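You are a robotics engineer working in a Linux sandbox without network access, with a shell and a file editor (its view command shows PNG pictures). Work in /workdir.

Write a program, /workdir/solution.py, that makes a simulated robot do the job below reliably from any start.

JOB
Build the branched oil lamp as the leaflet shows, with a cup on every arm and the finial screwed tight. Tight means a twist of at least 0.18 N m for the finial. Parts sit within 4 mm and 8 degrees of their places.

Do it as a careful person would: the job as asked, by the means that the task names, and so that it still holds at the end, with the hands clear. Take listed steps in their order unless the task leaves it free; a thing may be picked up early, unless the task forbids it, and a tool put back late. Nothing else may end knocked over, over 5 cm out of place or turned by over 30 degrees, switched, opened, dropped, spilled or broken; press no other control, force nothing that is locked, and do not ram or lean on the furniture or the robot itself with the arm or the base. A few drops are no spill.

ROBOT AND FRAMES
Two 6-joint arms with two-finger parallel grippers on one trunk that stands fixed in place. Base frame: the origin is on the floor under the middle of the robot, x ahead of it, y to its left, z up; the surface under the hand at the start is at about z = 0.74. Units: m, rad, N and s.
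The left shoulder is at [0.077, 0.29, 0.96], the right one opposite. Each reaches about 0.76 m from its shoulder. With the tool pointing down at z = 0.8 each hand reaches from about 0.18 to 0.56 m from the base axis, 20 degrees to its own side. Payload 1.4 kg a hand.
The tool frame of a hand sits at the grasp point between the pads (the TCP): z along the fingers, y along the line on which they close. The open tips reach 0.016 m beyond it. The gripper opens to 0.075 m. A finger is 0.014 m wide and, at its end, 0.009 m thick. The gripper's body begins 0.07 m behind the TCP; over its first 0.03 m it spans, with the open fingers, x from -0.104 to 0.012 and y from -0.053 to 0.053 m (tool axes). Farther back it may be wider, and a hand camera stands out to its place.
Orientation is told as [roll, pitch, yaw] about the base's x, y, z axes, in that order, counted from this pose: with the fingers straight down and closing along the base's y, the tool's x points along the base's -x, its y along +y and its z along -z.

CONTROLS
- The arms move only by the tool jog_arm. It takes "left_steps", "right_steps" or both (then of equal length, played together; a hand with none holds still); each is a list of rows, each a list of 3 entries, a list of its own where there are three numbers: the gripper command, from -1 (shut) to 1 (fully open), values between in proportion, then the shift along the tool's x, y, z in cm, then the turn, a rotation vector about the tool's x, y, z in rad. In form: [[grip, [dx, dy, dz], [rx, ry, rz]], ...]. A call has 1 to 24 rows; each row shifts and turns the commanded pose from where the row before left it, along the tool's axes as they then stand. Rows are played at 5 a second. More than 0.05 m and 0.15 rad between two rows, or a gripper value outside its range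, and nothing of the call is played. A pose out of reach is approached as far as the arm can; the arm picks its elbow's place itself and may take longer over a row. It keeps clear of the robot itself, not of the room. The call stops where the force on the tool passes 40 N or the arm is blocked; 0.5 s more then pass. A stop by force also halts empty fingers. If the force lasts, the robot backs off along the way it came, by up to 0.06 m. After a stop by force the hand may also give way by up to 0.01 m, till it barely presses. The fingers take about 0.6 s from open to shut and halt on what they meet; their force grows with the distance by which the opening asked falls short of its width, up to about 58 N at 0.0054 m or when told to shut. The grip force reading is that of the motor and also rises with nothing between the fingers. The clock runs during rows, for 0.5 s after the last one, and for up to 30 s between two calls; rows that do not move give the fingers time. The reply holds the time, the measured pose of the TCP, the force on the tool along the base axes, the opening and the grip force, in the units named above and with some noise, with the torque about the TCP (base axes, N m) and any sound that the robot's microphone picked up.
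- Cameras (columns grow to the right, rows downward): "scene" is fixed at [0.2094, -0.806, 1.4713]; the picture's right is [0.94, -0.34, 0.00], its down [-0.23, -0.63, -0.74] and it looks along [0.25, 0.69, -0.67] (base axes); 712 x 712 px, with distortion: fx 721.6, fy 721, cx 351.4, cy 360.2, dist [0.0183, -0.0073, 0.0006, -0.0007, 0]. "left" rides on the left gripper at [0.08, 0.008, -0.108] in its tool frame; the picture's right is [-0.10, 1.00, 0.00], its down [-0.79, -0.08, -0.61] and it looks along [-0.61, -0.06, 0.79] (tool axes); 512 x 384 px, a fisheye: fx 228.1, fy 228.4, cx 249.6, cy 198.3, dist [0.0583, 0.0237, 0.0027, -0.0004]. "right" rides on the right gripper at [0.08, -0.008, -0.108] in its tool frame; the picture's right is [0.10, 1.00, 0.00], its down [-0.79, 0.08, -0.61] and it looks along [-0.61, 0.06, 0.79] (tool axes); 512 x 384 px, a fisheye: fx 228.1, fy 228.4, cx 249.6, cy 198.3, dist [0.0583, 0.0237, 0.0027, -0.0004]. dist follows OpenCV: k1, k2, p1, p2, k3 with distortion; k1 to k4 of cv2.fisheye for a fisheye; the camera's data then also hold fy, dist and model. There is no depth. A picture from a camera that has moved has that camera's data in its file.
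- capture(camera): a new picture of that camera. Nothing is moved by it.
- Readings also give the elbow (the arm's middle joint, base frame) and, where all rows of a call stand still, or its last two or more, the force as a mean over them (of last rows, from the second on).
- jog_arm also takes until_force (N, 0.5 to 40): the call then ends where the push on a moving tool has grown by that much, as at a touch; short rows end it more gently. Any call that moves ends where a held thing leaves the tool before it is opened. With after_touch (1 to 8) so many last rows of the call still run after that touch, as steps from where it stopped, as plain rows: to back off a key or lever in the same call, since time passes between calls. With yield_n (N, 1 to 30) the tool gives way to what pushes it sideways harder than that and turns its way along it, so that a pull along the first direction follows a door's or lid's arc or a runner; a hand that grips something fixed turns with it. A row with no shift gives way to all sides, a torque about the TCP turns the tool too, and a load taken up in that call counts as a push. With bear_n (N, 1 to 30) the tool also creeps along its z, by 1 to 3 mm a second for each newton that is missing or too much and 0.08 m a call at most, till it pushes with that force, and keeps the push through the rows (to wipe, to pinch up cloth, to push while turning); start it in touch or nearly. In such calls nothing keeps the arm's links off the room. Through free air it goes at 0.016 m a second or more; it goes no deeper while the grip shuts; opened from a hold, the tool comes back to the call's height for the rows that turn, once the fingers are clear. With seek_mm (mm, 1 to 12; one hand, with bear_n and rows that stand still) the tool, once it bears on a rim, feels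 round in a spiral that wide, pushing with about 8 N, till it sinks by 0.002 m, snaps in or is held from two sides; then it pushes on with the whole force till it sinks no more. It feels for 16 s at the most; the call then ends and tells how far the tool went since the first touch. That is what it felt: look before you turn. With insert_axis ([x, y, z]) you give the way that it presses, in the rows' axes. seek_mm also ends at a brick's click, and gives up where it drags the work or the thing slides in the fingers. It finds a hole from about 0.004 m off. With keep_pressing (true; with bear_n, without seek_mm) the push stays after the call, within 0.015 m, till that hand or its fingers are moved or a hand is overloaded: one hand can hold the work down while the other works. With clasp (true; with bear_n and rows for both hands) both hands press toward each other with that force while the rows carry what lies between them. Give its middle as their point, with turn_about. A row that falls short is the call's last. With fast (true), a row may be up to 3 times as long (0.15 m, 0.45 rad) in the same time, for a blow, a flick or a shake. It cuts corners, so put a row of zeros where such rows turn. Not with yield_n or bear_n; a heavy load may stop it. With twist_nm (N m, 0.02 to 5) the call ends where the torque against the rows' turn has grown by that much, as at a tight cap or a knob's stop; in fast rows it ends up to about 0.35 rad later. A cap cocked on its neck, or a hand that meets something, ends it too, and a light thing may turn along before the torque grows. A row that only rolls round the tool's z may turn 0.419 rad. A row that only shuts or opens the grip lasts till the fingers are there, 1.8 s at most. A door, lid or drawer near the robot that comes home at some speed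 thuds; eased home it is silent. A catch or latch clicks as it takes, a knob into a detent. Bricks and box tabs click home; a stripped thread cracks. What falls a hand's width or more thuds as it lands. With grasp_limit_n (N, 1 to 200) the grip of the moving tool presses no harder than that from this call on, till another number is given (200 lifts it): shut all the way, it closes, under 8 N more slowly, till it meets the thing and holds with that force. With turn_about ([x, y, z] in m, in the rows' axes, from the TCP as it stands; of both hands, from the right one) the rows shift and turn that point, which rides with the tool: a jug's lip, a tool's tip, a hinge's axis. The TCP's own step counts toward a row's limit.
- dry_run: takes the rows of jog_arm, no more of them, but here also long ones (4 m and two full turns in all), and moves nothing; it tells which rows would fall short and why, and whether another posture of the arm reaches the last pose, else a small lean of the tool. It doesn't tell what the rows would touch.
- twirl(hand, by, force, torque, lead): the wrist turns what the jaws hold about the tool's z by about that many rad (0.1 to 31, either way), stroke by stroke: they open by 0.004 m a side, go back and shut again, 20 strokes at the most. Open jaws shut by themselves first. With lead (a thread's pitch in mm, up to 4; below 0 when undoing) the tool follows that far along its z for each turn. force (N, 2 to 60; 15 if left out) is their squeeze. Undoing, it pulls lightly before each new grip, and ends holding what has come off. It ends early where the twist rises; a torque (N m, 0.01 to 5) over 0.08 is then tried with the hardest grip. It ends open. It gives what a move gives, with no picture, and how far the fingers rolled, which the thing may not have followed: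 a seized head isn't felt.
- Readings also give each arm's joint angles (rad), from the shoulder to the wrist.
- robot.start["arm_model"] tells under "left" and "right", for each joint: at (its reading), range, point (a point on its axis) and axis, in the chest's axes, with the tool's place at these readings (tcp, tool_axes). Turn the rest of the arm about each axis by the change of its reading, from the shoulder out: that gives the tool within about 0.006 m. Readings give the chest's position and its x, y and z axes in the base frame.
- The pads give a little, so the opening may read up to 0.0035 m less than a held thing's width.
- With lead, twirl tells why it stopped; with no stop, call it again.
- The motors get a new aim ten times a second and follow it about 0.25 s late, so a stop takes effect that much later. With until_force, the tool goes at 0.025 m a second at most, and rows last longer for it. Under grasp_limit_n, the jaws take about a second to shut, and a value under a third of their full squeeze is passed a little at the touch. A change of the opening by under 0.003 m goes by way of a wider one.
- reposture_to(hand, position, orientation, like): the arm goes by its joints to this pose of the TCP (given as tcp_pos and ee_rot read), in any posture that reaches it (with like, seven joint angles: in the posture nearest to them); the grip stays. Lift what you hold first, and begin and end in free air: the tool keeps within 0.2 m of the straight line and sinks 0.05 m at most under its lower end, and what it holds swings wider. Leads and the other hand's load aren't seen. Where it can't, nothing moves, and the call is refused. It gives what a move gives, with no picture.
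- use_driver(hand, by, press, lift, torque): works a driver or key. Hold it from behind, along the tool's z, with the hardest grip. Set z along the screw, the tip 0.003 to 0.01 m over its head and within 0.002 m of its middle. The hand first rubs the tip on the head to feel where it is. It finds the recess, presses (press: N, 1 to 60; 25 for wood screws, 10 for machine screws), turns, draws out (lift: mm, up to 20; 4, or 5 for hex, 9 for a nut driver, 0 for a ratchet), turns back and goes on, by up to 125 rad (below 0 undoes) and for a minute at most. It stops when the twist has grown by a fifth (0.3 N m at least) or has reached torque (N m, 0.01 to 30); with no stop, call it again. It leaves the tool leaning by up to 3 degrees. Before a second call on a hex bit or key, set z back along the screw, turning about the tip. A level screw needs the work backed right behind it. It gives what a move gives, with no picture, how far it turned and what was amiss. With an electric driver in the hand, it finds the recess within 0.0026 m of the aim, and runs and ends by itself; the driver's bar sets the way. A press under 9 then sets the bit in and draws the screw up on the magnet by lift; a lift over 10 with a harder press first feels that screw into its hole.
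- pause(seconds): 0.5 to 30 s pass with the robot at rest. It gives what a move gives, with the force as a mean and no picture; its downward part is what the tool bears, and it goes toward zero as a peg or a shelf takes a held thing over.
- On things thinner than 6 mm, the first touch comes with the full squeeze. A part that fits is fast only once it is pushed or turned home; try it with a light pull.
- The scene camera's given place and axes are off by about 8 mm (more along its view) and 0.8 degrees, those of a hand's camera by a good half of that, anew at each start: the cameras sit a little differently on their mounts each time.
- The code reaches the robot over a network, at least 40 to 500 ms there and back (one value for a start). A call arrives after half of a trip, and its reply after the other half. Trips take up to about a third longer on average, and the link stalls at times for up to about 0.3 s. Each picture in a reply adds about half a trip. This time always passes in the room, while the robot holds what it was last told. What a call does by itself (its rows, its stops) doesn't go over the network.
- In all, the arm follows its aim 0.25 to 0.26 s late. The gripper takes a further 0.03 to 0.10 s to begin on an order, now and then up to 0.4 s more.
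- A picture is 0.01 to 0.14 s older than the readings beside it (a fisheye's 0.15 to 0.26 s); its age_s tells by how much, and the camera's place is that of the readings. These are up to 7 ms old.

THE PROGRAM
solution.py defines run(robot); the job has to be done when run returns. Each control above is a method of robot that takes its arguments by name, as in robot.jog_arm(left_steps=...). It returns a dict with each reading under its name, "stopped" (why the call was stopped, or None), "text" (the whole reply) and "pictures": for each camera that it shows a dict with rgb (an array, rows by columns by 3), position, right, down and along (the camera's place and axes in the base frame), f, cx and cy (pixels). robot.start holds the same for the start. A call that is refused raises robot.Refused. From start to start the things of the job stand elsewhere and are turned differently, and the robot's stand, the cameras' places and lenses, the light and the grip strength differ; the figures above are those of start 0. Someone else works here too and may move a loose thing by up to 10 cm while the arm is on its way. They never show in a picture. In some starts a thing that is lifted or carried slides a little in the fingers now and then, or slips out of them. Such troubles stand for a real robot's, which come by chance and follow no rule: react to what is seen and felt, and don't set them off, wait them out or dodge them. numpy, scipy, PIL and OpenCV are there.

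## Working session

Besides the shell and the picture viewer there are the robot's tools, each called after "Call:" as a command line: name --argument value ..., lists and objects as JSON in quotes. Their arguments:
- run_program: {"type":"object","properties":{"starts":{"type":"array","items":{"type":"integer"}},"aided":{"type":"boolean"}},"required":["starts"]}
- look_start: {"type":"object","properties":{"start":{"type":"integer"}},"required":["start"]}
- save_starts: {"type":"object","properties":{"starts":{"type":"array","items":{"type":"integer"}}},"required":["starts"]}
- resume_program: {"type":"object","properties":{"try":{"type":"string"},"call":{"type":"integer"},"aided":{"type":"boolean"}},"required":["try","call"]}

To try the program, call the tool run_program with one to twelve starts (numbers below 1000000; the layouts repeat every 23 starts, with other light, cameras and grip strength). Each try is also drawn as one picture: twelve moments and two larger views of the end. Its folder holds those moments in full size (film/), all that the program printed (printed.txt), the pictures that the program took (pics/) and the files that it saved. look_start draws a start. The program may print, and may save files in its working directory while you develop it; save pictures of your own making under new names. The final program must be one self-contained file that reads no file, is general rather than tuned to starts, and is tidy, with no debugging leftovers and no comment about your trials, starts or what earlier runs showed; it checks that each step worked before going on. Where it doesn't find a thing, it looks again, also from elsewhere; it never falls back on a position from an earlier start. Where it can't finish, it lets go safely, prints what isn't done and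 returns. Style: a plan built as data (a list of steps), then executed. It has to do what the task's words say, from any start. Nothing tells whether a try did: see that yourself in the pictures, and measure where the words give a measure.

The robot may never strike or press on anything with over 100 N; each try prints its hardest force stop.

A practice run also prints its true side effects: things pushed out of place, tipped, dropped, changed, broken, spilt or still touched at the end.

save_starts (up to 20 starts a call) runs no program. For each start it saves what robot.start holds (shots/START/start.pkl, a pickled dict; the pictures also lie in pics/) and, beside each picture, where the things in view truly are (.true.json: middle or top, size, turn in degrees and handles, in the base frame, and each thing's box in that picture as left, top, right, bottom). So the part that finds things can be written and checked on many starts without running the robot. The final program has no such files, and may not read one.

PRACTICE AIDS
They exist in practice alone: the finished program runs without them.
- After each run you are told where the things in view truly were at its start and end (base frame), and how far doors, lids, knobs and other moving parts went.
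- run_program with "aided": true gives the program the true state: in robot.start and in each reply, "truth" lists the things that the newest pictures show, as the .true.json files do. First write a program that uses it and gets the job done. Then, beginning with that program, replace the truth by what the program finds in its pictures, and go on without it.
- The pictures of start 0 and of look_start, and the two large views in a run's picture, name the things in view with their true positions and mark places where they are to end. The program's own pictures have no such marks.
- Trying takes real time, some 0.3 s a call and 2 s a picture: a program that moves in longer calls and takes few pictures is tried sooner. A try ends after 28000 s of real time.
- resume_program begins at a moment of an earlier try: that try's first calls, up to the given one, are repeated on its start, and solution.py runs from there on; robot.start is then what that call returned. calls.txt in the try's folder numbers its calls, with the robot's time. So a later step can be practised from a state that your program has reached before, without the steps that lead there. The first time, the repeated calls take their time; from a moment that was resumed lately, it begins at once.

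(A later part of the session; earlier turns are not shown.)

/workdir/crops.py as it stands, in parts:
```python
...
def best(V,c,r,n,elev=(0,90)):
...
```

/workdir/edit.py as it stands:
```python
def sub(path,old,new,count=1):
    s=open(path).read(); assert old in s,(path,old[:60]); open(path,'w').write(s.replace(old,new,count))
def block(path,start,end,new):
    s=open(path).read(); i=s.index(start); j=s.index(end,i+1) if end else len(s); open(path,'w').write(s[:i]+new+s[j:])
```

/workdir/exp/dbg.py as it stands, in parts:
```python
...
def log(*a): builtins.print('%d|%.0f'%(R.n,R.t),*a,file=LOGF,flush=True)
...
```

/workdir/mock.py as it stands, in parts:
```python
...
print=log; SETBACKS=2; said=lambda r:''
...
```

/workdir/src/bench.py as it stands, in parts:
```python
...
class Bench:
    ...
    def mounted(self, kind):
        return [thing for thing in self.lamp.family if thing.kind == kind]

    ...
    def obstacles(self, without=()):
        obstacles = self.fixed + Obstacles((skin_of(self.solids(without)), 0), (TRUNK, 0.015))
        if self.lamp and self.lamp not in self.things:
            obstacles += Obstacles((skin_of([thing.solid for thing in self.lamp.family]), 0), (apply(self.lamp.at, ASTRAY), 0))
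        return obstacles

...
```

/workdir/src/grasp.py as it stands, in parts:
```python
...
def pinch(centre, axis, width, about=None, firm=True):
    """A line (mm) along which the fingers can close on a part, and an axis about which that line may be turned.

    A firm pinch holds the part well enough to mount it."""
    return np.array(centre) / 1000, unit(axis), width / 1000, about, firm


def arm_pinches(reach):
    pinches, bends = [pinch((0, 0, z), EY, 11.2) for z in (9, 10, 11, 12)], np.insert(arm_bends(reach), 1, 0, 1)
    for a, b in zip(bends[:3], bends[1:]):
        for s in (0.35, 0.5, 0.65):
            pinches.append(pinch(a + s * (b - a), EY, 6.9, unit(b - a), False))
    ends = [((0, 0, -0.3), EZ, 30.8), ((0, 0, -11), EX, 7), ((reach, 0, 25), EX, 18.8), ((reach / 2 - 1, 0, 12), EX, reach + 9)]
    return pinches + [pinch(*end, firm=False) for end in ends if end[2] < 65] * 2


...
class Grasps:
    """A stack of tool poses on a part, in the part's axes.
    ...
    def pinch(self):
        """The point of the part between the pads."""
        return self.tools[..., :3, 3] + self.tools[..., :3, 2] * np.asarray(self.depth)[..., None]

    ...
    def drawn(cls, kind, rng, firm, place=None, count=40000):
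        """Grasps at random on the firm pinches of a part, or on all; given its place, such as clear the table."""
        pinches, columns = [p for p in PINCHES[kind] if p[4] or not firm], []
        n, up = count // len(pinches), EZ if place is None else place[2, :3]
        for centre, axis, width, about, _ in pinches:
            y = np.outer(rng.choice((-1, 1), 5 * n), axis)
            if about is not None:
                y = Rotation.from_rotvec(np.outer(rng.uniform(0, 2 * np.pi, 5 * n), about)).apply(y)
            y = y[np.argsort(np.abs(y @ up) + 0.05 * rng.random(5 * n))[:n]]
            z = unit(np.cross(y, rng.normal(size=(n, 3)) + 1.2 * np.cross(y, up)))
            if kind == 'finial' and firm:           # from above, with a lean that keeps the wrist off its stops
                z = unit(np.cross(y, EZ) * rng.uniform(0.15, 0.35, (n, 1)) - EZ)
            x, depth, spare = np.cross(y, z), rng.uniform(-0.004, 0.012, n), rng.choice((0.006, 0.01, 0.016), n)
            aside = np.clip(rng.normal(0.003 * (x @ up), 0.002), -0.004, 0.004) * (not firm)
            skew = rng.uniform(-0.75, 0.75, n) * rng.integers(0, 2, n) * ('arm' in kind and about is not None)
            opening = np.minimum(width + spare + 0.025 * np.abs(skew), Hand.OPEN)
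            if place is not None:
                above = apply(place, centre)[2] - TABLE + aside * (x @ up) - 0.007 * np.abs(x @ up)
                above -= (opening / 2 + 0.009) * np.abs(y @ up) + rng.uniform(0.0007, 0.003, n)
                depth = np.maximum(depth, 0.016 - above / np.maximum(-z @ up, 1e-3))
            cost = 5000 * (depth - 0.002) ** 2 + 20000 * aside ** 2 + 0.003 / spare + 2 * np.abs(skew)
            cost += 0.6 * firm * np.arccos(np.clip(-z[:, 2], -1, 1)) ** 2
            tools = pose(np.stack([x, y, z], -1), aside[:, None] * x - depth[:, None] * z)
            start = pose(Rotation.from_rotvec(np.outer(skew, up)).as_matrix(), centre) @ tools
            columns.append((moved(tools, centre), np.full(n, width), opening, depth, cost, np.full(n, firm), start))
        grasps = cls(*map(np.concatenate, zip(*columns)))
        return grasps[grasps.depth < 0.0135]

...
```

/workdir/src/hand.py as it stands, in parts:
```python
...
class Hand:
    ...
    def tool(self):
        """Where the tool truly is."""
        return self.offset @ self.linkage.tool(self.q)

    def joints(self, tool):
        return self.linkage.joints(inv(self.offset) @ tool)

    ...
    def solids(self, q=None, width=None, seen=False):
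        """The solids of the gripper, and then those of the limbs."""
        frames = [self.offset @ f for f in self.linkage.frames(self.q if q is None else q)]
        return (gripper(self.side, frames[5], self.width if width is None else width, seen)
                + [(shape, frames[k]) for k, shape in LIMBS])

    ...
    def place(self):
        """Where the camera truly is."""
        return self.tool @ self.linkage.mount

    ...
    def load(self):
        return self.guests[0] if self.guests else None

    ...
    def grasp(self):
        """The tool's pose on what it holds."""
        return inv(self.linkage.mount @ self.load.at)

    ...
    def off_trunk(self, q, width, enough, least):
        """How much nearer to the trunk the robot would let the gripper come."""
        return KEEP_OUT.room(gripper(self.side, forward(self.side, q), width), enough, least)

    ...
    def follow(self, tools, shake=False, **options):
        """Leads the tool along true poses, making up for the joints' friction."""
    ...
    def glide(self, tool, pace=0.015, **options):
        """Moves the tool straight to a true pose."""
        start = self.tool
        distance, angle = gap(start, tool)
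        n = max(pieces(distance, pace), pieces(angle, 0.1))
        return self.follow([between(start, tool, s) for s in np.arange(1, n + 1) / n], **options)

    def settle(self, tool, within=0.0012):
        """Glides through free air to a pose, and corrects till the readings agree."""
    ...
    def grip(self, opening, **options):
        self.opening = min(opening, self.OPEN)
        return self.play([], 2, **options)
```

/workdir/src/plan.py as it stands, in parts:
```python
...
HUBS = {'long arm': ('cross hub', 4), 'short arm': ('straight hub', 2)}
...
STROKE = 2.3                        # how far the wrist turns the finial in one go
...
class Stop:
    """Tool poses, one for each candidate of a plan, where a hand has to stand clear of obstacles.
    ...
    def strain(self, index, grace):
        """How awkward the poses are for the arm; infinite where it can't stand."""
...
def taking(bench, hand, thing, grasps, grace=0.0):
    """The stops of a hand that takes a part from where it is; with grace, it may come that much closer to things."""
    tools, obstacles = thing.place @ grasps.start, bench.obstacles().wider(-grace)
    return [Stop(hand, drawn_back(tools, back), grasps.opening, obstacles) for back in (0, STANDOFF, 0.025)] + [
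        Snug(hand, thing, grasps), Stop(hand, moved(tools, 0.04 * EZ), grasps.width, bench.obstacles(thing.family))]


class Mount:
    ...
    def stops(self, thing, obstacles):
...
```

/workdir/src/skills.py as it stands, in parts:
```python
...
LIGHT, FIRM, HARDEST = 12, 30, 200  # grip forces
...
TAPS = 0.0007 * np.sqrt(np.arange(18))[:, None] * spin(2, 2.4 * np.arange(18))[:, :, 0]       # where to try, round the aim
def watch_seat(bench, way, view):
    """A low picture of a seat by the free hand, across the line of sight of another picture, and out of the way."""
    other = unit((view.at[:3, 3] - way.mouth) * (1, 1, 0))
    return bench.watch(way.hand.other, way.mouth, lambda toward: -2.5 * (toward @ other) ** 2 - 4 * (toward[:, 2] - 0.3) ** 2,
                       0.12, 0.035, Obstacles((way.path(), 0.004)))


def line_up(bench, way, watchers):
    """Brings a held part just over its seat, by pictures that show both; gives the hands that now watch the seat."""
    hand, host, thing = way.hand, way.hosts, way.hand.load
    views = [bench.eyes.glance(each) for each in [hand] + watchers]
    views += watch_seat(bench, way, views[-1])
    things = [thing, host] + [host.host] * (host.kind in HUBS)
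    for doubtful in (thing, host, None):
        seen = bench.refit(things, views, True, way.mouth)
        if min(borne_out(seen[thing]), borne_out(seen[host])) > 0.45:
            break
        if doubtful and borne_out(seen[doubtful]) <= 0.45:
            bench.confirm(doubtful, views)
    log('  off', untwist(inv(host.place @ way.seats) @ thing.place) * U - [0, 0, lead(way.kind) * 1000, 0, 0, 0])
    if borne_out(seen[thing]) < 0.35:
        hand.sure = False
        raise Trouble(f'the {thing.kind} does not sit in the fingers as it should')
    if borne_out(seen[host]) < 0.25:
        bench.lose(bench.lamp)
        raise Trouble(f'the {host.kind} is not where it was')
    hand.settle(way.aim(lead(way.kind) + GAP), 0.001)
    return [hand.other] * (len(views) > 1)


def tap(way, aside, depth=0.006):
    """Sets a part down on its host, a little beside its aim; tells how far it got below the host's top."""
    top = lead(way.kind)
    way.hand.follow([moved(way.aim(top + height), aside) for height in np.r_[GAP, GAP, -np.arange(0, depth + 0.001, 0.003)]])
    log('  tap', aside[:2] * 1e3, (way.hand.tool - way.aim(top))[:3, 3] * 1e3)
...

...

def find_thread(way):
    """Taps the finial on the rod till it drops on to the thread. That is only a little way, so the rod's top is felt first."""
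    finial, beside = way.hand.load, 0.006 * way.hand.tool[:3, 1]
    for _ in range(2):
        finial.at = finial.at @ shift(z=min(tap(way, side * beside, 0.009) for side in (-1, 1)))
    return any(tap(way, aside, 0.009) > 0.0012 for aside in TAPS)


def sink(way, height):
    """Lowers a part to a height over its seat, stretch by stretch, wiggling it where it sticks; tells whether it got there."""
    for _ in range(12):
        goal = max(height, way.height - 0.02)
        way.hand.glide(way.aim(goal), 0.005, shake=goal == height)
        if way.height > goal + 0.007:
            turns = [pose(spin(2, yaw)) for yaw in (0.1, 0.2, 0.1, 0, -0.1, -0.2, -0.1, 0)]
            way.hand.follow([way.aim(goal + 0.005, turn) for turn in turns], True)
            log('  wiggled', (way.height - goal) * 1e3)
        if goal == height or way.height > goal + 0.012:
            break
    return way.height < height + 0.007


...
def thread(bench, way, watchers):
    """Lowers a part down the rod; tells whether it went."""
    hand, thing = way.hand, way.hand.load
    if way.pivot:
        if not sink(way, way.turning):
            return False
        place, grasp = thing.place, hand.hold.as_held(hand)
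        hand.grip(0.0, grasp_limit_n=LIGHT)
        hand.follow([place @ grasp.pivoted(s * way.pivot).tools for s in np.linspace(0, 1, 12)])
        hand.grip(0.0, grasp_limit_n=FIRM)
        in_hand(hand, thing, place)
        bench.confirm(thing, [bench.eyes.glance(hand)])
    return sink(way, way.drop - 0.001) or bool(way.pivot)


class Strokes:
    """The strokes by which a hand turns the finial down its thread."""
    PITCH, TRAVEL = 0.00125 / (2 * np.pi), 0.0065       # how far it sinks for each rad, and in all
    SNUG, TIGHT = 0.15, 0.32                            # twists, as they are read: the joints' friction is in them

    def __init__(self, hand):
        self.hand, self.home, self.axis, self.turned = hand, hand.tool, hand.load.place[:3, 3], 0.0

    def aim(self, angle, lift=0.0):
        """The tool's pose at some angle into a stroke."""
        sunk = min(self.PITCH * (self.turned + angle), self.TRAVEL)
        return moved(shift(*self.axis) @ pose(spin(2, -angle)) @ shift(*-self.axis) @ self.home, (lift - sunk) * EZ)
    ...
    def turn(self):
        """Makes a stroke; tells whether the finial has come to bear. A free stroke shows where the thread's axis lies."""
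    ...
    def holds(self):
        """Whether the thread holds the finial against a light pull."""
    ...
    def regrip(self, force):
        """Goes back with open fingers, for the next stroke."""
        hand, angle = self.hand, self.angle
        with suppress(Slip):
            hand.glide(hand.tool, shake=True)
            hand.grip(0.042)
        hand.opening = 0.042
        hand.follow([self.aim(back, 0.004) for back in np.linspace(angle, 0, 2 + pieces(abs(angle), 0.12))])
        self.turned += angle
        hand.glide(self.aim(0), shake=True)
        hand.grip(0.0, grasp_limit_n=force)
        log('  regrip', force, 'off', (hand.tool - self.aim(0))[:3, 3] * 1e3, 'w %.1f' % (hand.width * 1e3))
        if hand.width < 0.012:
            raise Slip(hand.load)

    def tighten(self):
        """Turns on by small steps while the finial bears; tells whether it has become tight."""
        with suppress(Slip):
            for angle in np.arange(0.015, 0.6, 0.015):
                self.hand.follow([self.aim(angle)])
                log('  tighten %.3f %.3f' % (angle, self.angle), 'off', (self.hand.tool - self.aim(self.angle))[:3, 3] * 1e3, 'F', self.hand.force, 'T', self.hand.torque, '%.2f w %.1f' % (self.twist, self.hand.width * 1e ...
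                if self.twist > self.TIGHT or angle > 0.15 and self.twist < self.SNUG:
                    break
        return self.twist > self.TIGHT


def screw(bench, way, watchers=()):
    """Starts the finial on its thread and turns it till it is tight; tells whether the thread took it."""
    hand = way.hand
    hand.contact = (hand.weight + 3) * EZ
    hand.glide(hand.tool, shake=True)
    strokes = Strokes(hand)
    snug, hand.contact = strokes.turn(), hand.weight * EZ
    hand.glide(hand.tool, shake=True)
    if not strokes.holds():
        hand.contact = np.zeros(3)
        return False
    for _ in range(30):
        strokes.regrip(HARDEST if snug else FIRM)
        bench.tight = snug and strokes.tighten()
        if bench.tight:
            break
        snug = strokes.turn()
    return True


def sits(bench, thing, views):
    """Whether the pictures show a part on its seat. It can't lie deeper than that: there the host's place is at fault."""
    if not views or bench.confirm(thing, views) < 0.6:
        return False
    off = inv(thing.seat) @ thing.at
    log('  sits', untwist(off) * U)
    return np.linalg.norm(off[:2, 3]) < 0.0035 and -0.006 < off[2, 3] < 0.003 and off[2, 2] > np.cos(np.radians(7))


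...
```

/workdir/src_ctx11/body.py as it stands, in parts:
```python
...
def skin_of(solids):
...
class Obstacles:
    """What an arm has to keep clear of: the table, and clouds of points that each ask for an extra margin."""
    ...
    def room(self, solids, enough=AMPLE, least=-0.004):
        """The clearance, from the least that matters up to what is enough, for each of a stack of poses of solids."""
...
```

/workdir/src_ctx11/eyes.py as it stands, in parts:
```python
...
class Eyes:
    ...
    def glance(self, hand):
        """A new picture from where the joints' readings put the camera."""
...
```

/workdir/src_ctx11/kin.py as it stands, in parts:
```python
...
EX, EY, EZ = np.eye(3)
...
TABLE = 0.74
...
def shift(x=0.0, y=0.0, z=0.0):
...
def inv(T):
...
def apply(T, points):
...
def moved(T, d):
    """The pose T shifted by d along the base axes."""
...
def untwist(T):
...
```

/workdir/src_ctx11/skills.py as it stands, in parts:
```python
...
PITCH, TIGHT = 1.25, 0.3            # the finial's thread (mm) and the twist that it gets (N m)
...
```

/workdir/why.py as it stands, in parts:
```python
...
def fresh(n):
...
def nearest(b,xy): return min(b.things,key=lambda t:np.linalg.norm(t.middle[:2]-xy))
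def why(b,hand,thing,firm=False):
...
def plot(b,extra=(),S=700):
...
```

View /workdir/v/m.png

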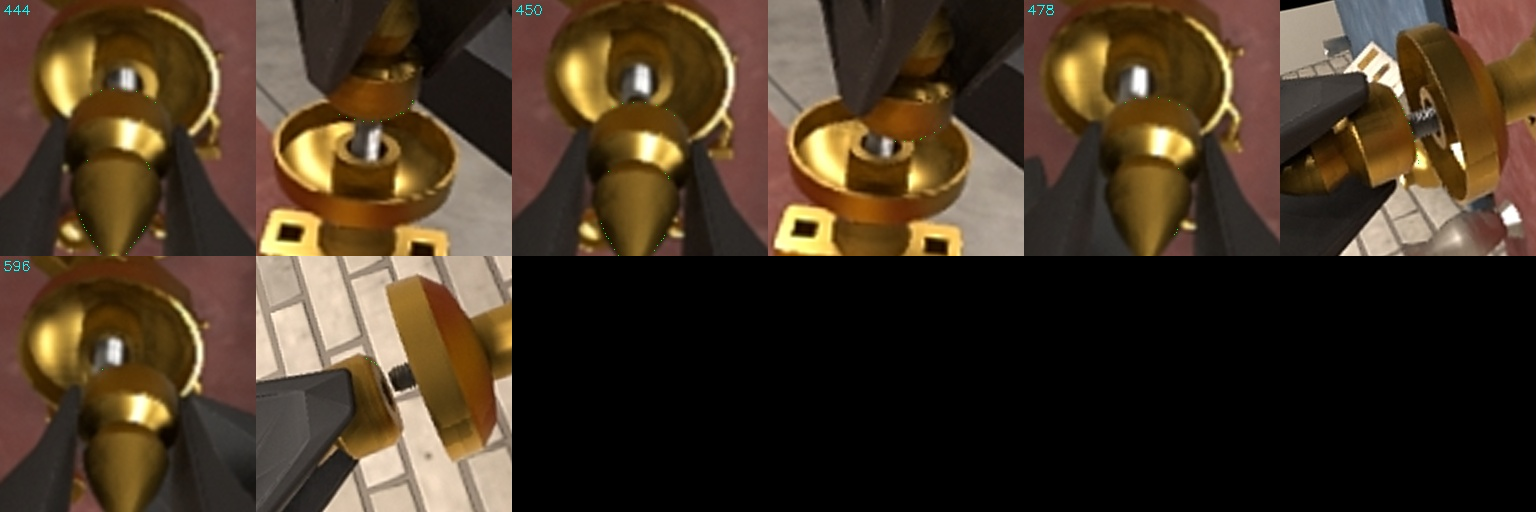

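```bash
cd /workdir; cat > e1.py <<'EOF'
from edit import *
S='src/skills.py'
sub(S,"""    hand, host, thing = way.hand, way.hosts, way.hand.load
    views = [bench.eyes.glance(each) for each in [hand] + watchers]
    views += watch_seat(bench, way, views[-1])
    things = [thing, host] + [host.host] * (host.kind in HUBS)
""","""    hand, thing = way.hand, way.hand.load
    host = bench.mounted('bowl')[0] if way.kind == 'finial' else way.hosts         # the bowl hides most of the rod
    views = [bench.eyes.glance(each) for each in [hand] + watchers]
    views += watch_seat(bench, way, views[-1])
    things = [thing, host] + [host.host] * (host.kind in (*HUBS, 'bowl'))
""")
sub(S,"log('  off', untwist(inv(host.place @ way.seats)","log('  off', untwist(inv(way.hosts.place @ way.seats)")
block(S,'def find_thread(way):','def sink(','''def find_thread(way):
    """Taps the finial on the rod till it drops on to the thread. That is only a little way, so the rod's top is felt first."""
    def top_at(side):
        hand.glide(moved(hand.tool, 0.007 * EZ))
        return tap(way, side * hand.tool[:3, 1], 0.009)

    hand = way.hand
    for _ in range(2):
        hand.load.at = hand.load.at @ shift(z=min(top_at(-0.006), top_at(0.006)))
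    return any(tap(way, 1.4 * aside, 0.009) > 0.0012 for aside in TAPS)


''')
sub(S,"SNUG, TIGHT = 0.15, 0.32 ","SNUG, TIGHT = 0.15, 0.35 ")
sub(S,"""        hand.glide(self.aim(0), shake=True)
        hand.grip(0.0, grasp_limit_n=force)
""","""        with suppress(Trouble):
            hand.settle(self.aim(0), 0.0015)
        hand.grip(0.0, grasp_limit_n=force)
""")
block(S,'    def tighten(self):','def sits(','''    def tighten(self):
        """Makes a stroke by small steps, till the twist has twice been read as tight; tells whether it has."""
        twists = [0.0]
        with suppress(Slip):
            for angle in np.arange(0.05, STROKE, 0.05):
                self.hand.follow([self.aim(angle)])
                twists.append(self.twist)
                log('  tighten %.3f %.3f' % (angle, self.angle), 'off', (self.hand.tool - self.aim(self.angle))[:3, 3] * 1e3, 'F', self.hand.force, 'T', self.hand.torque, '%.2f w %.1f' % (self.twist, self.hand.width * 1e3))
                if min(twists[-2:]) > self.TIGHT:
                    return True
        return False


def screw(bench, way, watchers=()):
    """Starts the finial on its thread and turns it till it is tight; tells whether the thread took it."""
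    hand = way.hand
    hand.contact = (hand.weight + 3) * EZ
    hand.glide(hand.tool, shake=True)
    strokes = Strokes(hand)
    snug, hand.contact = strokes.turn(), hand.weight * EZ
    hand.glide(hand.tool, shake=True)
    if not strokes.holds():
        hand.contact = np.zeros(3)
        return False
    for _ in range(24):
        strokes.regrip(HARDEST if snug else FIRM)
        bench.tight = snug and strokes.tighten()
        if bench.tight:
            break
        snug = strokes.twist > strokes.SNUG if snug else strokes.turn()
    return True


''')
sub('src/grasp.py',"""            x, depth, spare = np.cross(y, z), rng.uniform(-0.004, 0.012, n), rng.choice((0.006, 0.01, 0.016), n)
""","""            depth = rng.uniform(0.011, 0.013, n) if kind == 'finial' and firm else rng.uniform(-0.004, 0.012, n)
            x, spare = np.cross(y, z), rng.choice((0.006, 0.01, 0.016), n)
""")
EOF
python3 e1.py; grep -v "VP\|glide\|^[0-9]* *\(off\|sits\|tap\|end\|width\|plugged\)" runs/mock/25.txt | tail -40 | cut -c1-160; echo; grep -v "VP\|glide\|^[0-9]* *\(off\|sits\|tap\|end\|width\|plugged\)" runs/mock/31.txt | tail -40 | cut -c1-160
```

```text
210    plan_direct right long arm[0.31 0.41] cpu 0.0 0
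210    plan_pass left long arm[0.31 0.41] cpu 1.4 True
217    pick left long arm[0.31 0.41] cpu 0.1 
217    plan_direct left long arm[0.31 0.41] cpu 0.0 0
217    plan_pass left long arm[0.31 0.41] cpu 0.8 True
227    hand_over left cpu 0.2 
227    plan_direct right long arm[0.4  0.25] cpu 0.1 50
239    seat right pivot -0.00 drop 0.000 cpu 0.5 
239 mount long arm 4 of 4
239    plan_direct left long arm[0.21 0.22] cpu 0.0 0
239    plan_direct right long arm[0.21 0.22] cpu 0.0 0
239    plan_pass left long arm[0.21 0.22] cpu 0.4 
239    plan_pass right long arm[0.21 0.22] cpu 0.2 
239    plan_stagings left long arm[0.21 0.22] cpu 0.8 0
239    plan_stagings right long arm[0.21 0.22] cpu 0.2 0
239    plan_stagings left long arm[0.21 0.22] cpu 0.8 0
239    plan_stagings right long arm[0.21 0.22] cpu 0.2 0
239    plan_stagings left long arm[0.21 0.22] cpu 0.8 0
239    plan_stagings right long arm[0.21 0.22] cpu 0.2 0
239 mount long arm 4 of 4: no long arm can be taken
239 find the parts
239 place the foot
239 mount dish 1 of 1
239 mount short baluster 1 of 1
239 mount cross hub 1 of 1
239 mount long arm 1 of 4
239 mount long arm 2 of 4
239 mount long arm 3 of 4
239 mount long arm 4 of 4
239    plan_direct left long arm[0.21 0.22] cpu 0.0 0
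239    plan_direct right long arm[0.21 0.22] cpu 0.0 0
239    plan_pass left long arm[0.21 0.22] cpu 0.4 
239    plan_pass right long arm[0.21 0.22] cpu 0.2 
239    plan_stagings left long arm[0.21 0.22] cpu 0.9 0
239    plan_stagings right long arm[0.21 0.22] cpu 0.2 0
239    plan_stagings left long arm[0.21 0.22] cpu 0.9 0
239    plan_stagings right long arm[0.21 0.22] cpu 0.2 0
239    plan_stagings left long arm[0.21 0.22] cpu 0.8 0
239    plan_stagings right long arm[0.21 0.22] cpu 0.3 0
239 mount long arm 4 of 4: no long arm can be taken

181    plan_pass left long arm[0.55 0.05] cpu 3.1 
181    plan_pass right long arm[0.55 0.05] cpu 1.3 
181    plan_direct left long arm[0.28 0.28] cpu 0.9 40
181    plan_direct right long arm[0.28 0.28] cpu 0.3 0
188    pick left long arm[0.29 0.28] cpu 0.1 
188    plan_direct left long arm[0.29 0.28] cpu 0.2 50
201    seat left pivot -0.00 drop 0.000 cpu 1.1 
201 mount long arm 3 of 4
201    plan_direct left long arm[0.55 0.05] cpu 0.0 0
201    plan_direct right long arm[0.55 0.05] cpu 0.0 0
201    plan_pass left long arm[0.55 0.05] cpu 3.0 
201    plan_pass right long arm[0.55 0.05] cpu 1.5 True
210    pick right long arm[0.56 0.05] cpu 0.2 
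210    plan_direct right long arm[0.56 0.05] cpu 0.0 0
210    plan_pass right long arm[0.56 0.05] cpu 1.1 True
221    hand_over right cpu 0.1 
221    plan_direct left long arm[0.45 0.18] cpu 0.1 50
232    seat left pivot -0.00 drop 0.000 cpu 0.6 
232 mount long arm 4 of 4
232    plan_direct left long arm[0.57 0.38] cpu 0.0 0
232    plan_direct right long arm[0.57 0.38] cpu 0.0 0
232    plan_pass left long arm[0.57 0.38] cpu 1.5 True
239    pick left long arm[0.57 0.38] cpu 0.1 
239    plan_direct left long arm[0.57 0.38] cpu 0.0 0
239    plan_pass left long arm[0.57 0.38] cpu 1.0 True
246 mount long arm 4 of 4: the right hand was held up
246 find the parts
246 place the foot
246 mount dish 1 of 1
246 mount short baluster 1 of 1
246 mount cross hub 1 of 1
246 mount long arm 1 of 4
246 mount long arm 2 of 4
246 mount long arm 3 of 4
246 mount long arm 4 of 4
246    plan_direct left long arm[0.25 0.53] cpu 0.0 0
246    plan_pass left long arm[0.25 0.53] cpu 1.0 True
254 mount long arm 4 of 4: the right hand was held up
254    plan_stagings left long arm[0.25 0.53] cpu 0.1 50
261    put_down left cpu 0.1 
```

```bash
cd /workdir; export OMP_NUM_THREADS=1; awk '$1>=239 && $1<=254' runs/mock/31.txt | grep -v "mount \|plan_" | cut -c1-200 | head -20; cat src/body.py; cat > u16.py <<'EOF'
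exec(open('/workdir/why.py').read())
b=fresh(25); t=nearest(b,(0.21,0.22)); print(t.kind,t.middle,t.at.round(2), apply(t.at,np.array([[0,0,0],[0.085,0,0.025]])))
h=b.hands[0]
why(b,h,t)
g=Grasps.drawn(t.kind,b.rng,False,t.place,80000); stops=taking(b,h,t,g); idx=np.arange(len(g))
for s in stops: idx=idx[np.isfinite(s.strain(idx,0)+0*idx)]
print(len(idx))
for s in stops:
    if s.obstacles.table:
        q=h.joints(s.tools[idx])[0]; r1=s.obstacles.room(h.solids(q,s.width[idx])); r2=h.off_trunk(q,s.width[idx],0.03,-0.05)
        builtins.print(np.percentile(r1,[50,90,100])*1e3,np.percentile(r2,[50,90,100])*1e3,(np.minimum(r1,r2)>0.002).sum(),np.minimum(r1,r2).max()*1e3)
cv2.imwrite('v/m.png',plot(b))
EOF
python3 u16.py | tail -12
```

```text
239    pick left long arm[0.57 0.38] cpu 0.1 
246    WARN glide room -55.4 right settle reach_for
246    WARN glide room -59.2 right <lambda> retreating
246 find the parts
246 place the foot
254    WARN glide room -55.7 right settle reach_for
254    WARN glide room -56.3 right <lambda> retreating


# ---------------------------------------------------------------- the robot's own bulk

def finger(sign):
    """One finger, from the pad's plane outward: its slim end, its broad root, and the hull that has to keep clear."""
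    levels = ((16, -7, 7, 9), (0, -10, 8, 9), (-24, -32, 9, 15), (-52, -92, 10, 23), (-70, -92, 10, 24), (14, -11, 7, 9))
    rings = np.array([[(x, sign * y, z) for x in (back, front) for y in (0, thick)] for z, back, front, thick in levels])
    return [convex(rings[span].reshape(-1, 3) / 1000, 0.008) for span in (np.s_[:3], np.s_[2:5], np.s_[:])]


def bulky(shape, berth):
    """The shape, marked as one that should keep further from things than a fingertip."""
    shape.berth = berth
    return shape


FINGERS = {sign: finger(sign) for sign in (-1, 1)}
PALM = [bulky(box(*spans, 0.012), 0.002) for spans in (((-104, 12), 106, (-100, -70)), ((-78, -10), 68, (-200, -100)))]
CAMERA = [bulky(box(*spans, 0.012), 0.002) for spans in (((-10, 88), 8, (-122, -114)), ((62, 98), 28, (-127, -92)))]
LIMBS = [(link, bulky(box(*spans, 0.02), 0.008)) for link, spans in (
    (1, (76, 76, (60, 264))), (2, ((-45, 90), 90, (-45, 90))), (2, ((90, 245), 60, (30, 90))), (3, ((-35, 95), 76, (-110, 35))))]
CORNERS = np.array([(7, 0, 16), (-7, 0, 16), (-92, 0, -52), (-104, 0, -70), (98, 0, -92)]) / 1000
TRUNK = np.vstack([box((60, 130), 860, (760, 880), 0.02).skin, box((-20, 60), 140, (900, 1400), 0.02).skin])


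def gripper(side, tool, width, seen=False):
    """The solids of a gripper and their poses, as they are seen or else as they touch; tool may be a stack of poses."""
    camera = tool @ shift(y=0.008 * SIGN[side])
    return ([(shape, tool) for shape in PALM] + [(shape, camera) for shape in CAMERA]
            + [(shape, tool @ pose(p=np.multiply.outer(sign * width / 2, EY)))
               for sign in (-1, 1) for shape in (FINGERS[sign][:2] if seen else FINGERS[sign][2:])])


def skin_of(solids):
    return np.vstack([apply(at, shape.skin) for shape, at in solids] + [np.zeros((0, 3))])


class Obstacles:
    """What an arm has to keep clear of: the table, and clouds of points that each ask for an extra margin."""
    AMPLE = 0.03

    def __init__(self, *clouds, table=True):
        self.clouds = [(cKDTree(points), extra) for points, extra in clouds if len(points)]
        self.table = table

    def __add__(self, other):
        both = Obstacles(table=self.table or other.table)
        both.clouds = self.clouds + other.clouds
        return both

    def wider(self, margin):
        wider = Obstacles(table=self.table)
        wider.clouds = [(tree, extra + margin) for tree, extra in self.clouds]
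        return wider

    def room(self, solids, enough=AMPLE, least=-0.004):
        """The clearance, from the least that matters up to what is enough, for each of a stack of poses of solids."""
        room = np.full(len(solids[0][1]), enough)
        for shape, poses in sorted(solids, key=lambda solid: -solid[0].berth):
            middles = poses[:, :3, :3] @ shape.middle + poses[:, :3, 3]
            if self.table and middles[:, 2].min() - shape.radius < TABLE + enough + 2 * shape.berth:
                room = np.minimum(room, (poses[:, 2, :3] @ shape.skin.T).min(1) + poses[:, 2, 3] - TABLE
                                  + 0.0015 - 2 * shape.berth)
            for tree, extra in self.clouds:
                extra += shape.berth
                reach = shape.radius + enough + extra
                for k in np.nonzero((tree.query(middles, distance_upper_bound=reach)[0] < reach) & (room > least))[0]:
                    if len(shape.solids) == 1:
                        near = tree.data[tree.query_ball_point(middles[k], reach)]
                        free = shape.depth((near - poses[k, :3, 3]) @ poses[k, :3, :3]).min()
                    else:
                        skin = apply(poses[k], shape.skin[::2])
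                        free = tree.query(skin, distance_upper_bound=enough + extra + 0.002)[0].min() - 0.002
                    room[k] = min(room[k], free - extra)
        return room


KEEP_OUT = Obstacles((TRUNK, 0.026), table=False)
4    VP right span 0.20 elev 35 az 247 cpu 0.1
4 long arm [0.2083 0.2246 0.741 ] [[ 0.93  0.19 -0.33  0.17]
 [-0.15  0.98  0.15  0.23]
 [ 0.35 -0.09  0.93  0.72]
 [ 0.    0.    0.    1.  ]] [[0.17   0.2298 0.7179]
 [0.2404 0.2211 0.771 ]]
25 left long arm [0.208 0.225 0.741] 5992 1916 1779 1779 1779 1779 | table 103(4.9) fixed 0(0.6) self 15(3.5) others 91(4.9) 34 0 0 0 0
4 3625
[-12.2311   1.2623   8.0266] [-15.4417   3.1889  30.    ] 10 3.026194387291758
[-8.1432 23.4707 28.6738] [-20.8549  20.6774  30.    ] 596 28.67376734063054
[-10.7383   4.4727  11.1603] [-19.6224   0.5881  30.    ] 58 7.587510324683176
[-3.4203 15.629  30.    ] [-10.6973   5.9291  30.    ] 947 29.38150747162258
```

View /workdir/v/m.png

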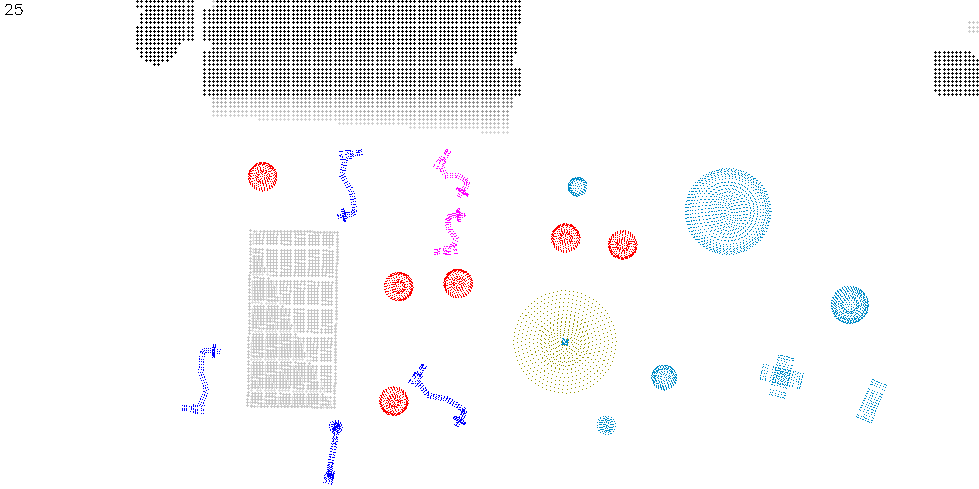

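```bash
cd /workdir; ls shots/25/pics; python3 - <<'EOF'
import cv2,json,numpy as np
ims=[]
for c in ('scene','left'):
    im=cv2.imread(f'/workdir/shots/25/pics/000_{c}.png'); ims.append(cv2.resize(im,None,fx=712/im.shape[0],fy=712/im.shape[0]))
cv2.imwrite('/workdir/v/m.png',np.hstack(ims))
EOF
grep -h "SHORT" runs/02[345]*/log.txt | cut -c1-220 | sed 's/^[0-9|]* *//' | sed 's/[0-9.]\+/N/g' | sort | uniq -c | sort -rn | head
```

```text
      2 SHORT ["right hand out of reach, approached as far as the arm can: row N (row N: the arm would meet the robot's body; short by N m and N rad)"]
      1 SHORT ['right hand out of reach, approached as far as the arm can: row N (row N: the arm would meet the other arm; short by N m and N rad)']ls: cannot access 'shots/25/pics': No such file or directory
[ WARN:0@0.011] global loadsave.cpp:275 findDecoder imread_('/workdir/shots/25/pics/000_scene.png'): can't open/read file: check file path/integrity
Traceback (most recent call last):
  File "<stdin>", line 4, in <module>
AttributeError: 'NoneType' object has no attribute 'shape'
```

View /workdir/v/m.png

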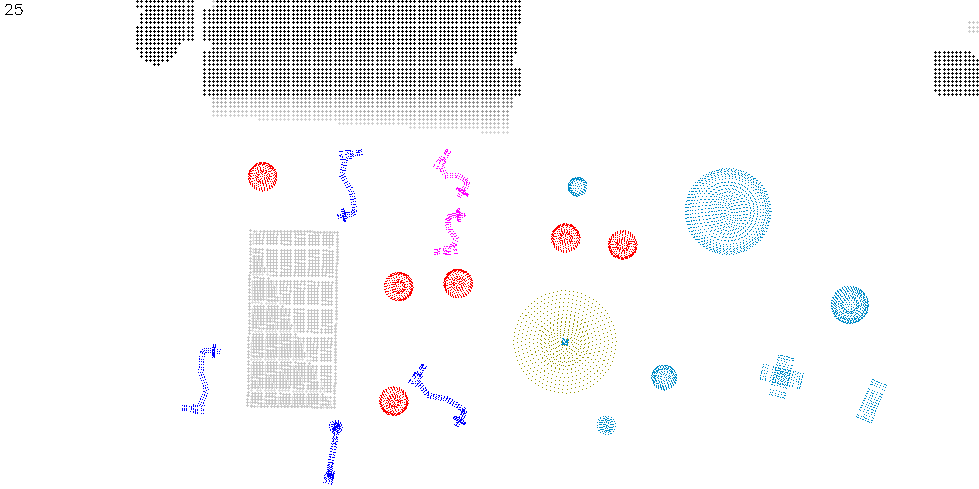

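```bash
cd /workdir; ls runs/025_start25/ runs/025_start25/pics | head -30
```

```text
runs/025_start25/:
calls.txt
ck_147.pkl
ck_boot.pkl
film
film.png
log.txt
moves.pkl
ov
pics
printed.txt
solution.py
views
views.pkl

runs/025_start25/pics:
000_left.json
000_left.png
000_right.json
000_right.png
000_scene.json
000_scene.png
004_left.json
004_left.png
006_left.json
006_left.png
009_left.json
009_left.png
012_left.json
012_left.png
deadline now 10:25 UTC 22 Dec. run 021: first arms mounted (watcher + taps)
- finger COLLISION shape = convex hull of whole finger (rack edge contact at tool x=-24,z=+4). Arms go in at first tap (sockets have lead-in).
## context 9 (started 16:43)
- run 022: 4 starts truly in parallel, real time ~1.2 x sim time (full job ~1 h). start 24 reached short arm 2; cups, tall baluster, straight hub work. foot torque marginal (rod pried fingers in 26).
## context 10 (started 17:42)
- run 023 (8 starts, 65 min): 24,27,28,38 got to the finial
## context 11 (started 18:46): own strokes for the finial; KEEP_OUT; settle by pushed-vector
```

View /workdir/runs/025_start25/film.png

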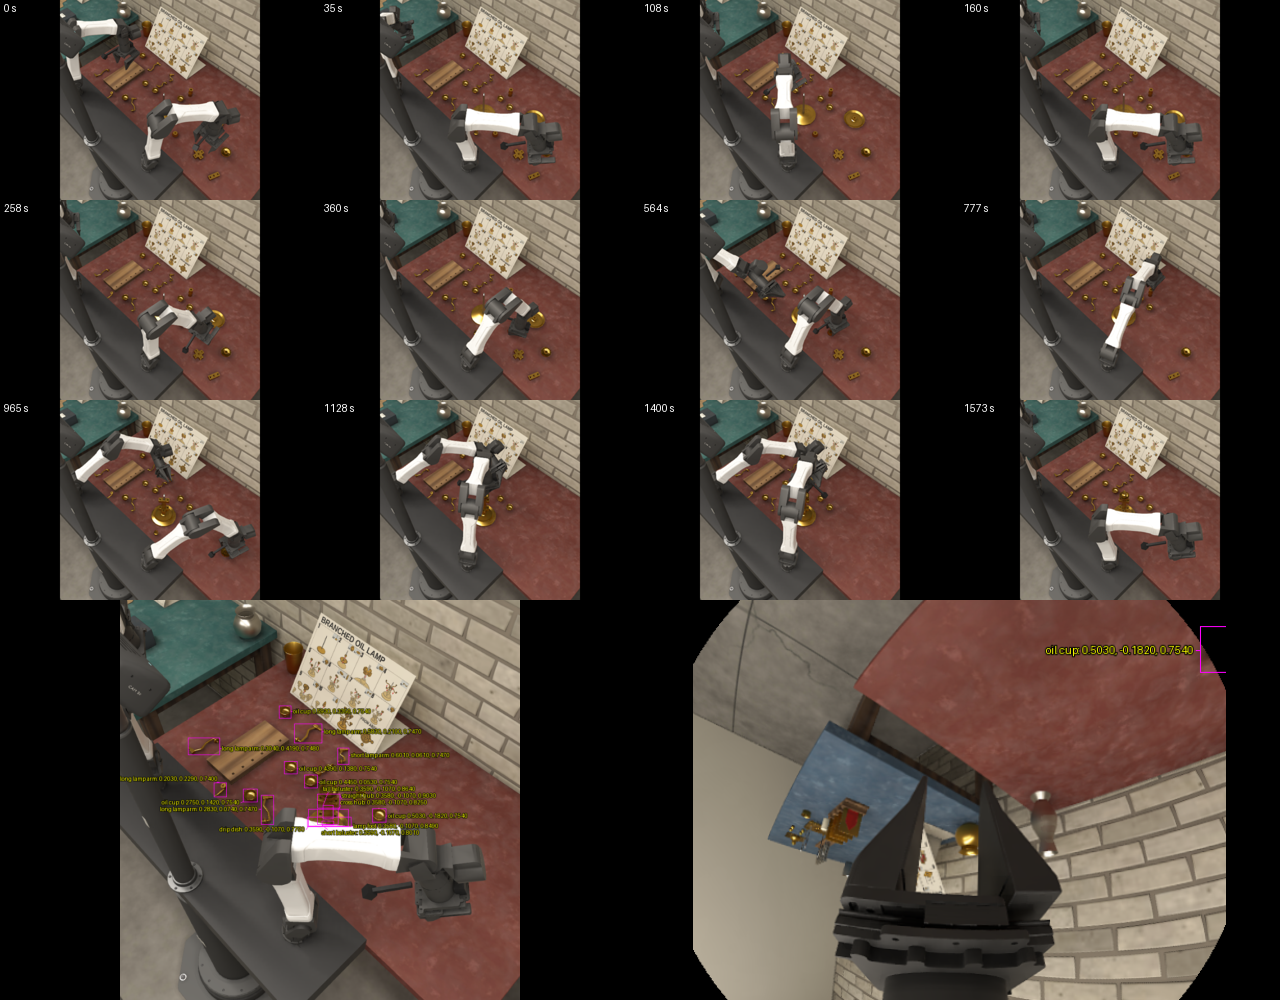

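```bash
cd /workdir; export OMP_NUM_THREADS=1; cat > u16.py <<'EOF'
exec(open('/workdir/why.py').read())
b=fresh(25); t=nearest(b,(0.21,0.22)); h=b.hands[0]
P=b.clutter.points; m=np.linalg.norm(P[:,:2]-(0.24,0.22),axis=1)<0.05; builtins.print(P[m].min(0),P[m].max(0),TABLE, b.clutter.top[1][:3,3], b.clutter.top[0].skin.max(0))
g=Grasps.drawn(t.kind,b.rng,False,t.place,400000); stops=taking(b,h,t,g); idx=np.arange(len(g))
for s in stops: idx=idx[np.isfinite(s.strain(idx,0)+0*idx)]
idx=idx[stops[3].room(idx)>Stop.LEAST]
res={}
for name,o in (('table',Obstacles()),('fixed',Obstacles((P,0.001),table=False)),('self',Obstacles((skin_of([t.solid]),0),table=False)),('others',Obstacles((skin_of(b.solids([t])),0),table=False))):
    res[name]=np.min([o.room(h.solids(h.joints(s.tools[idx])[0],s.width[idx]),0.01,-0.02) for s in stops[:3]],0)
res['trunk']=np.min([h.off_trunk(h.joints(s.tools[idx])[0],s.width[idx],0.01,-0.05) for s in stops[:3]],0)
R=np.array(list(res.values())).T; best=R.min(1); builtins.print(list(res))
pin=(g.pinch[idx]*1e3/6).round()*6
for p in np.unique(np.c_[pin,(g.width[idx]*1e3).round()],axis=0):
    k=np.nonzero((np.c_[pin,(g.width[idx]*1e3).round()]==p).all(1))[0]; j=k[best[k].argmax()]
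    builtins.print(p,len(k),(best[k]>0.002).sum(),(best[k]>-0.002).sum(),(R[j]*1e3).round(1),'z',(t.place@g.tools[idx[j]])[:3,2].round(2),'y',(t.place@g.tools[idx[j]])[:3,1].round(2))
EOF
python3 u16.py | tail -32
```

```text
3    VP right span 0.22 elev 32 az 170 cpu 0.1
4    VP right span 0.20 elev 35 az 247 cpu 0.1
[0.2687 0.2224 0.7398] [0.2884 0.2581 0.7618] 0.74 [ 0.5357 -0.0954  0.74  ] [ 0.6513  0.3501 -0.001 ]
['table', 'fixed', 'self', 'others', 'trunk']
[60.  0.  6.  7.] 12 0 0 [  2.9  10.    3.4  10.  -35.3] z [-0.02  0.07 -1.  ] y [-0.13 -0.99 -0.07]
[66. -0.  6.  7.] 35 0 0 [  3.4  10.    2.6  10.  -37.1] z [ 0.05 -0.04 -1.  ] y [-0.17 -0.99  0.03]
[72. -0.  6.  7.] 15 0 0 [  4.   10.    1.7  10.  -43.5] z [ 0.31 -0.09 -0.95] y [-0.17 -0.98  0.04]
[84. -6. 24. 19.] 504 0 0 [ 4.   1.5  1.7 10.  -3.2] z [ 0.17 -0.66 -0.73] y [-0.93  0.15 -0.35]
[84. -6. 30. 19.] 163 0 20 [ 2.9  0.6  5.  10.  -0.3] z [ 0.15 -0.71 -0.69] y [-0.93  0.15 -0.35]
[84. -0. 24. 19.] 6824 0 72 [ 1.3 -0.   5.  10.  -0.3] z [ 0.15 -0.71 -0.69] y [-0.93  0.15 -0.35]
[84. -0. 30. 19.] 423 0 7 [ 1.4 -0.1  3.  10.  -1. ] z [ 0.15 -0.7  -0.69] y [-0.93  0.15 -0.35]
[84.  6. 24. 19.] 393 0 0 [10.   4.2  4.2 10.  -3.2] z [ 0.2  -0.59 -0.78] y [-0.93  0.15 -0.35]
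[84.  6. 30. 19.] 117 0 0 [ 10.    5.9   2.7   5.7 -25.9] z [ 0.37  0.53 -0.76] y [ 0.93 -0.15  0.35]
```

```bash
cd /workdir; export OMP_NUM_THREADS=1; python3 - <<'EOF'
from edit import *
G='src/grasp.py'
sub(G,"((reach, 0, 25), EX, 18.8)","((reach, 0, 25), EX, 18.8, EZ)")
sub(G,"('arm' in kind and about is not None)","(width < 0.008 and about is not None)")
EOF
python3 u16.py | tail -12
```

```text
3    VP right span 0.22 elev 32 az 170 cpu 0.1
4    VP right span 0.20 elev 35 az 247 cpu 0.1
[0.2687 0.2224 0.7398] [0.2884 0.2581 0.7618] 0.74 [ 0.5357 -0.0954  0.74  ] [ 0.6513  0.3501 -0.001 ]
['table', 'fixed', 'self', 'others', 'trunk']
[60.  0.  6.  7.] 12 0 0 [  2.9  10.    3.4  10.  -35.3] z [-0.02  0.07 -1.  ] y [-0.13 -0.99 -0.07]
[66. -0.  6.  7.] 35 0 0 [  3.4  10.    2.6  10.  -37.1] z [ 0.05 -0.04 -1.  ] y [-0.17 -0.99  0.03]
[72. -0.  6.  7.] 15 0 0 [  4.   10.    1.7  10.  -43.5] z [ 0.31 -0.09 -0.95] y [-0.17 -0.98  0.04]
[84.  0. 24. 19.] 8912 1142 2546 [10.   8.1  8.1 10.  10. ] z [-0.25  0.09 -0.96] y [ 0.38  0.93 -0.02]
[84.  0. 30. 19.] 1100 259 541 [10.   8.8  8.  10.  10. ] z [-0.26  0.08 -0.96] y [ 0.36  0.93 -0.02]
[90. -0. 24. 19.] 1516 58 148 [10.   7.5  8.  10.   9.4] z [-0.17 -0.02 -0.99] y [ 0.27  0.96 -0.06]
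```

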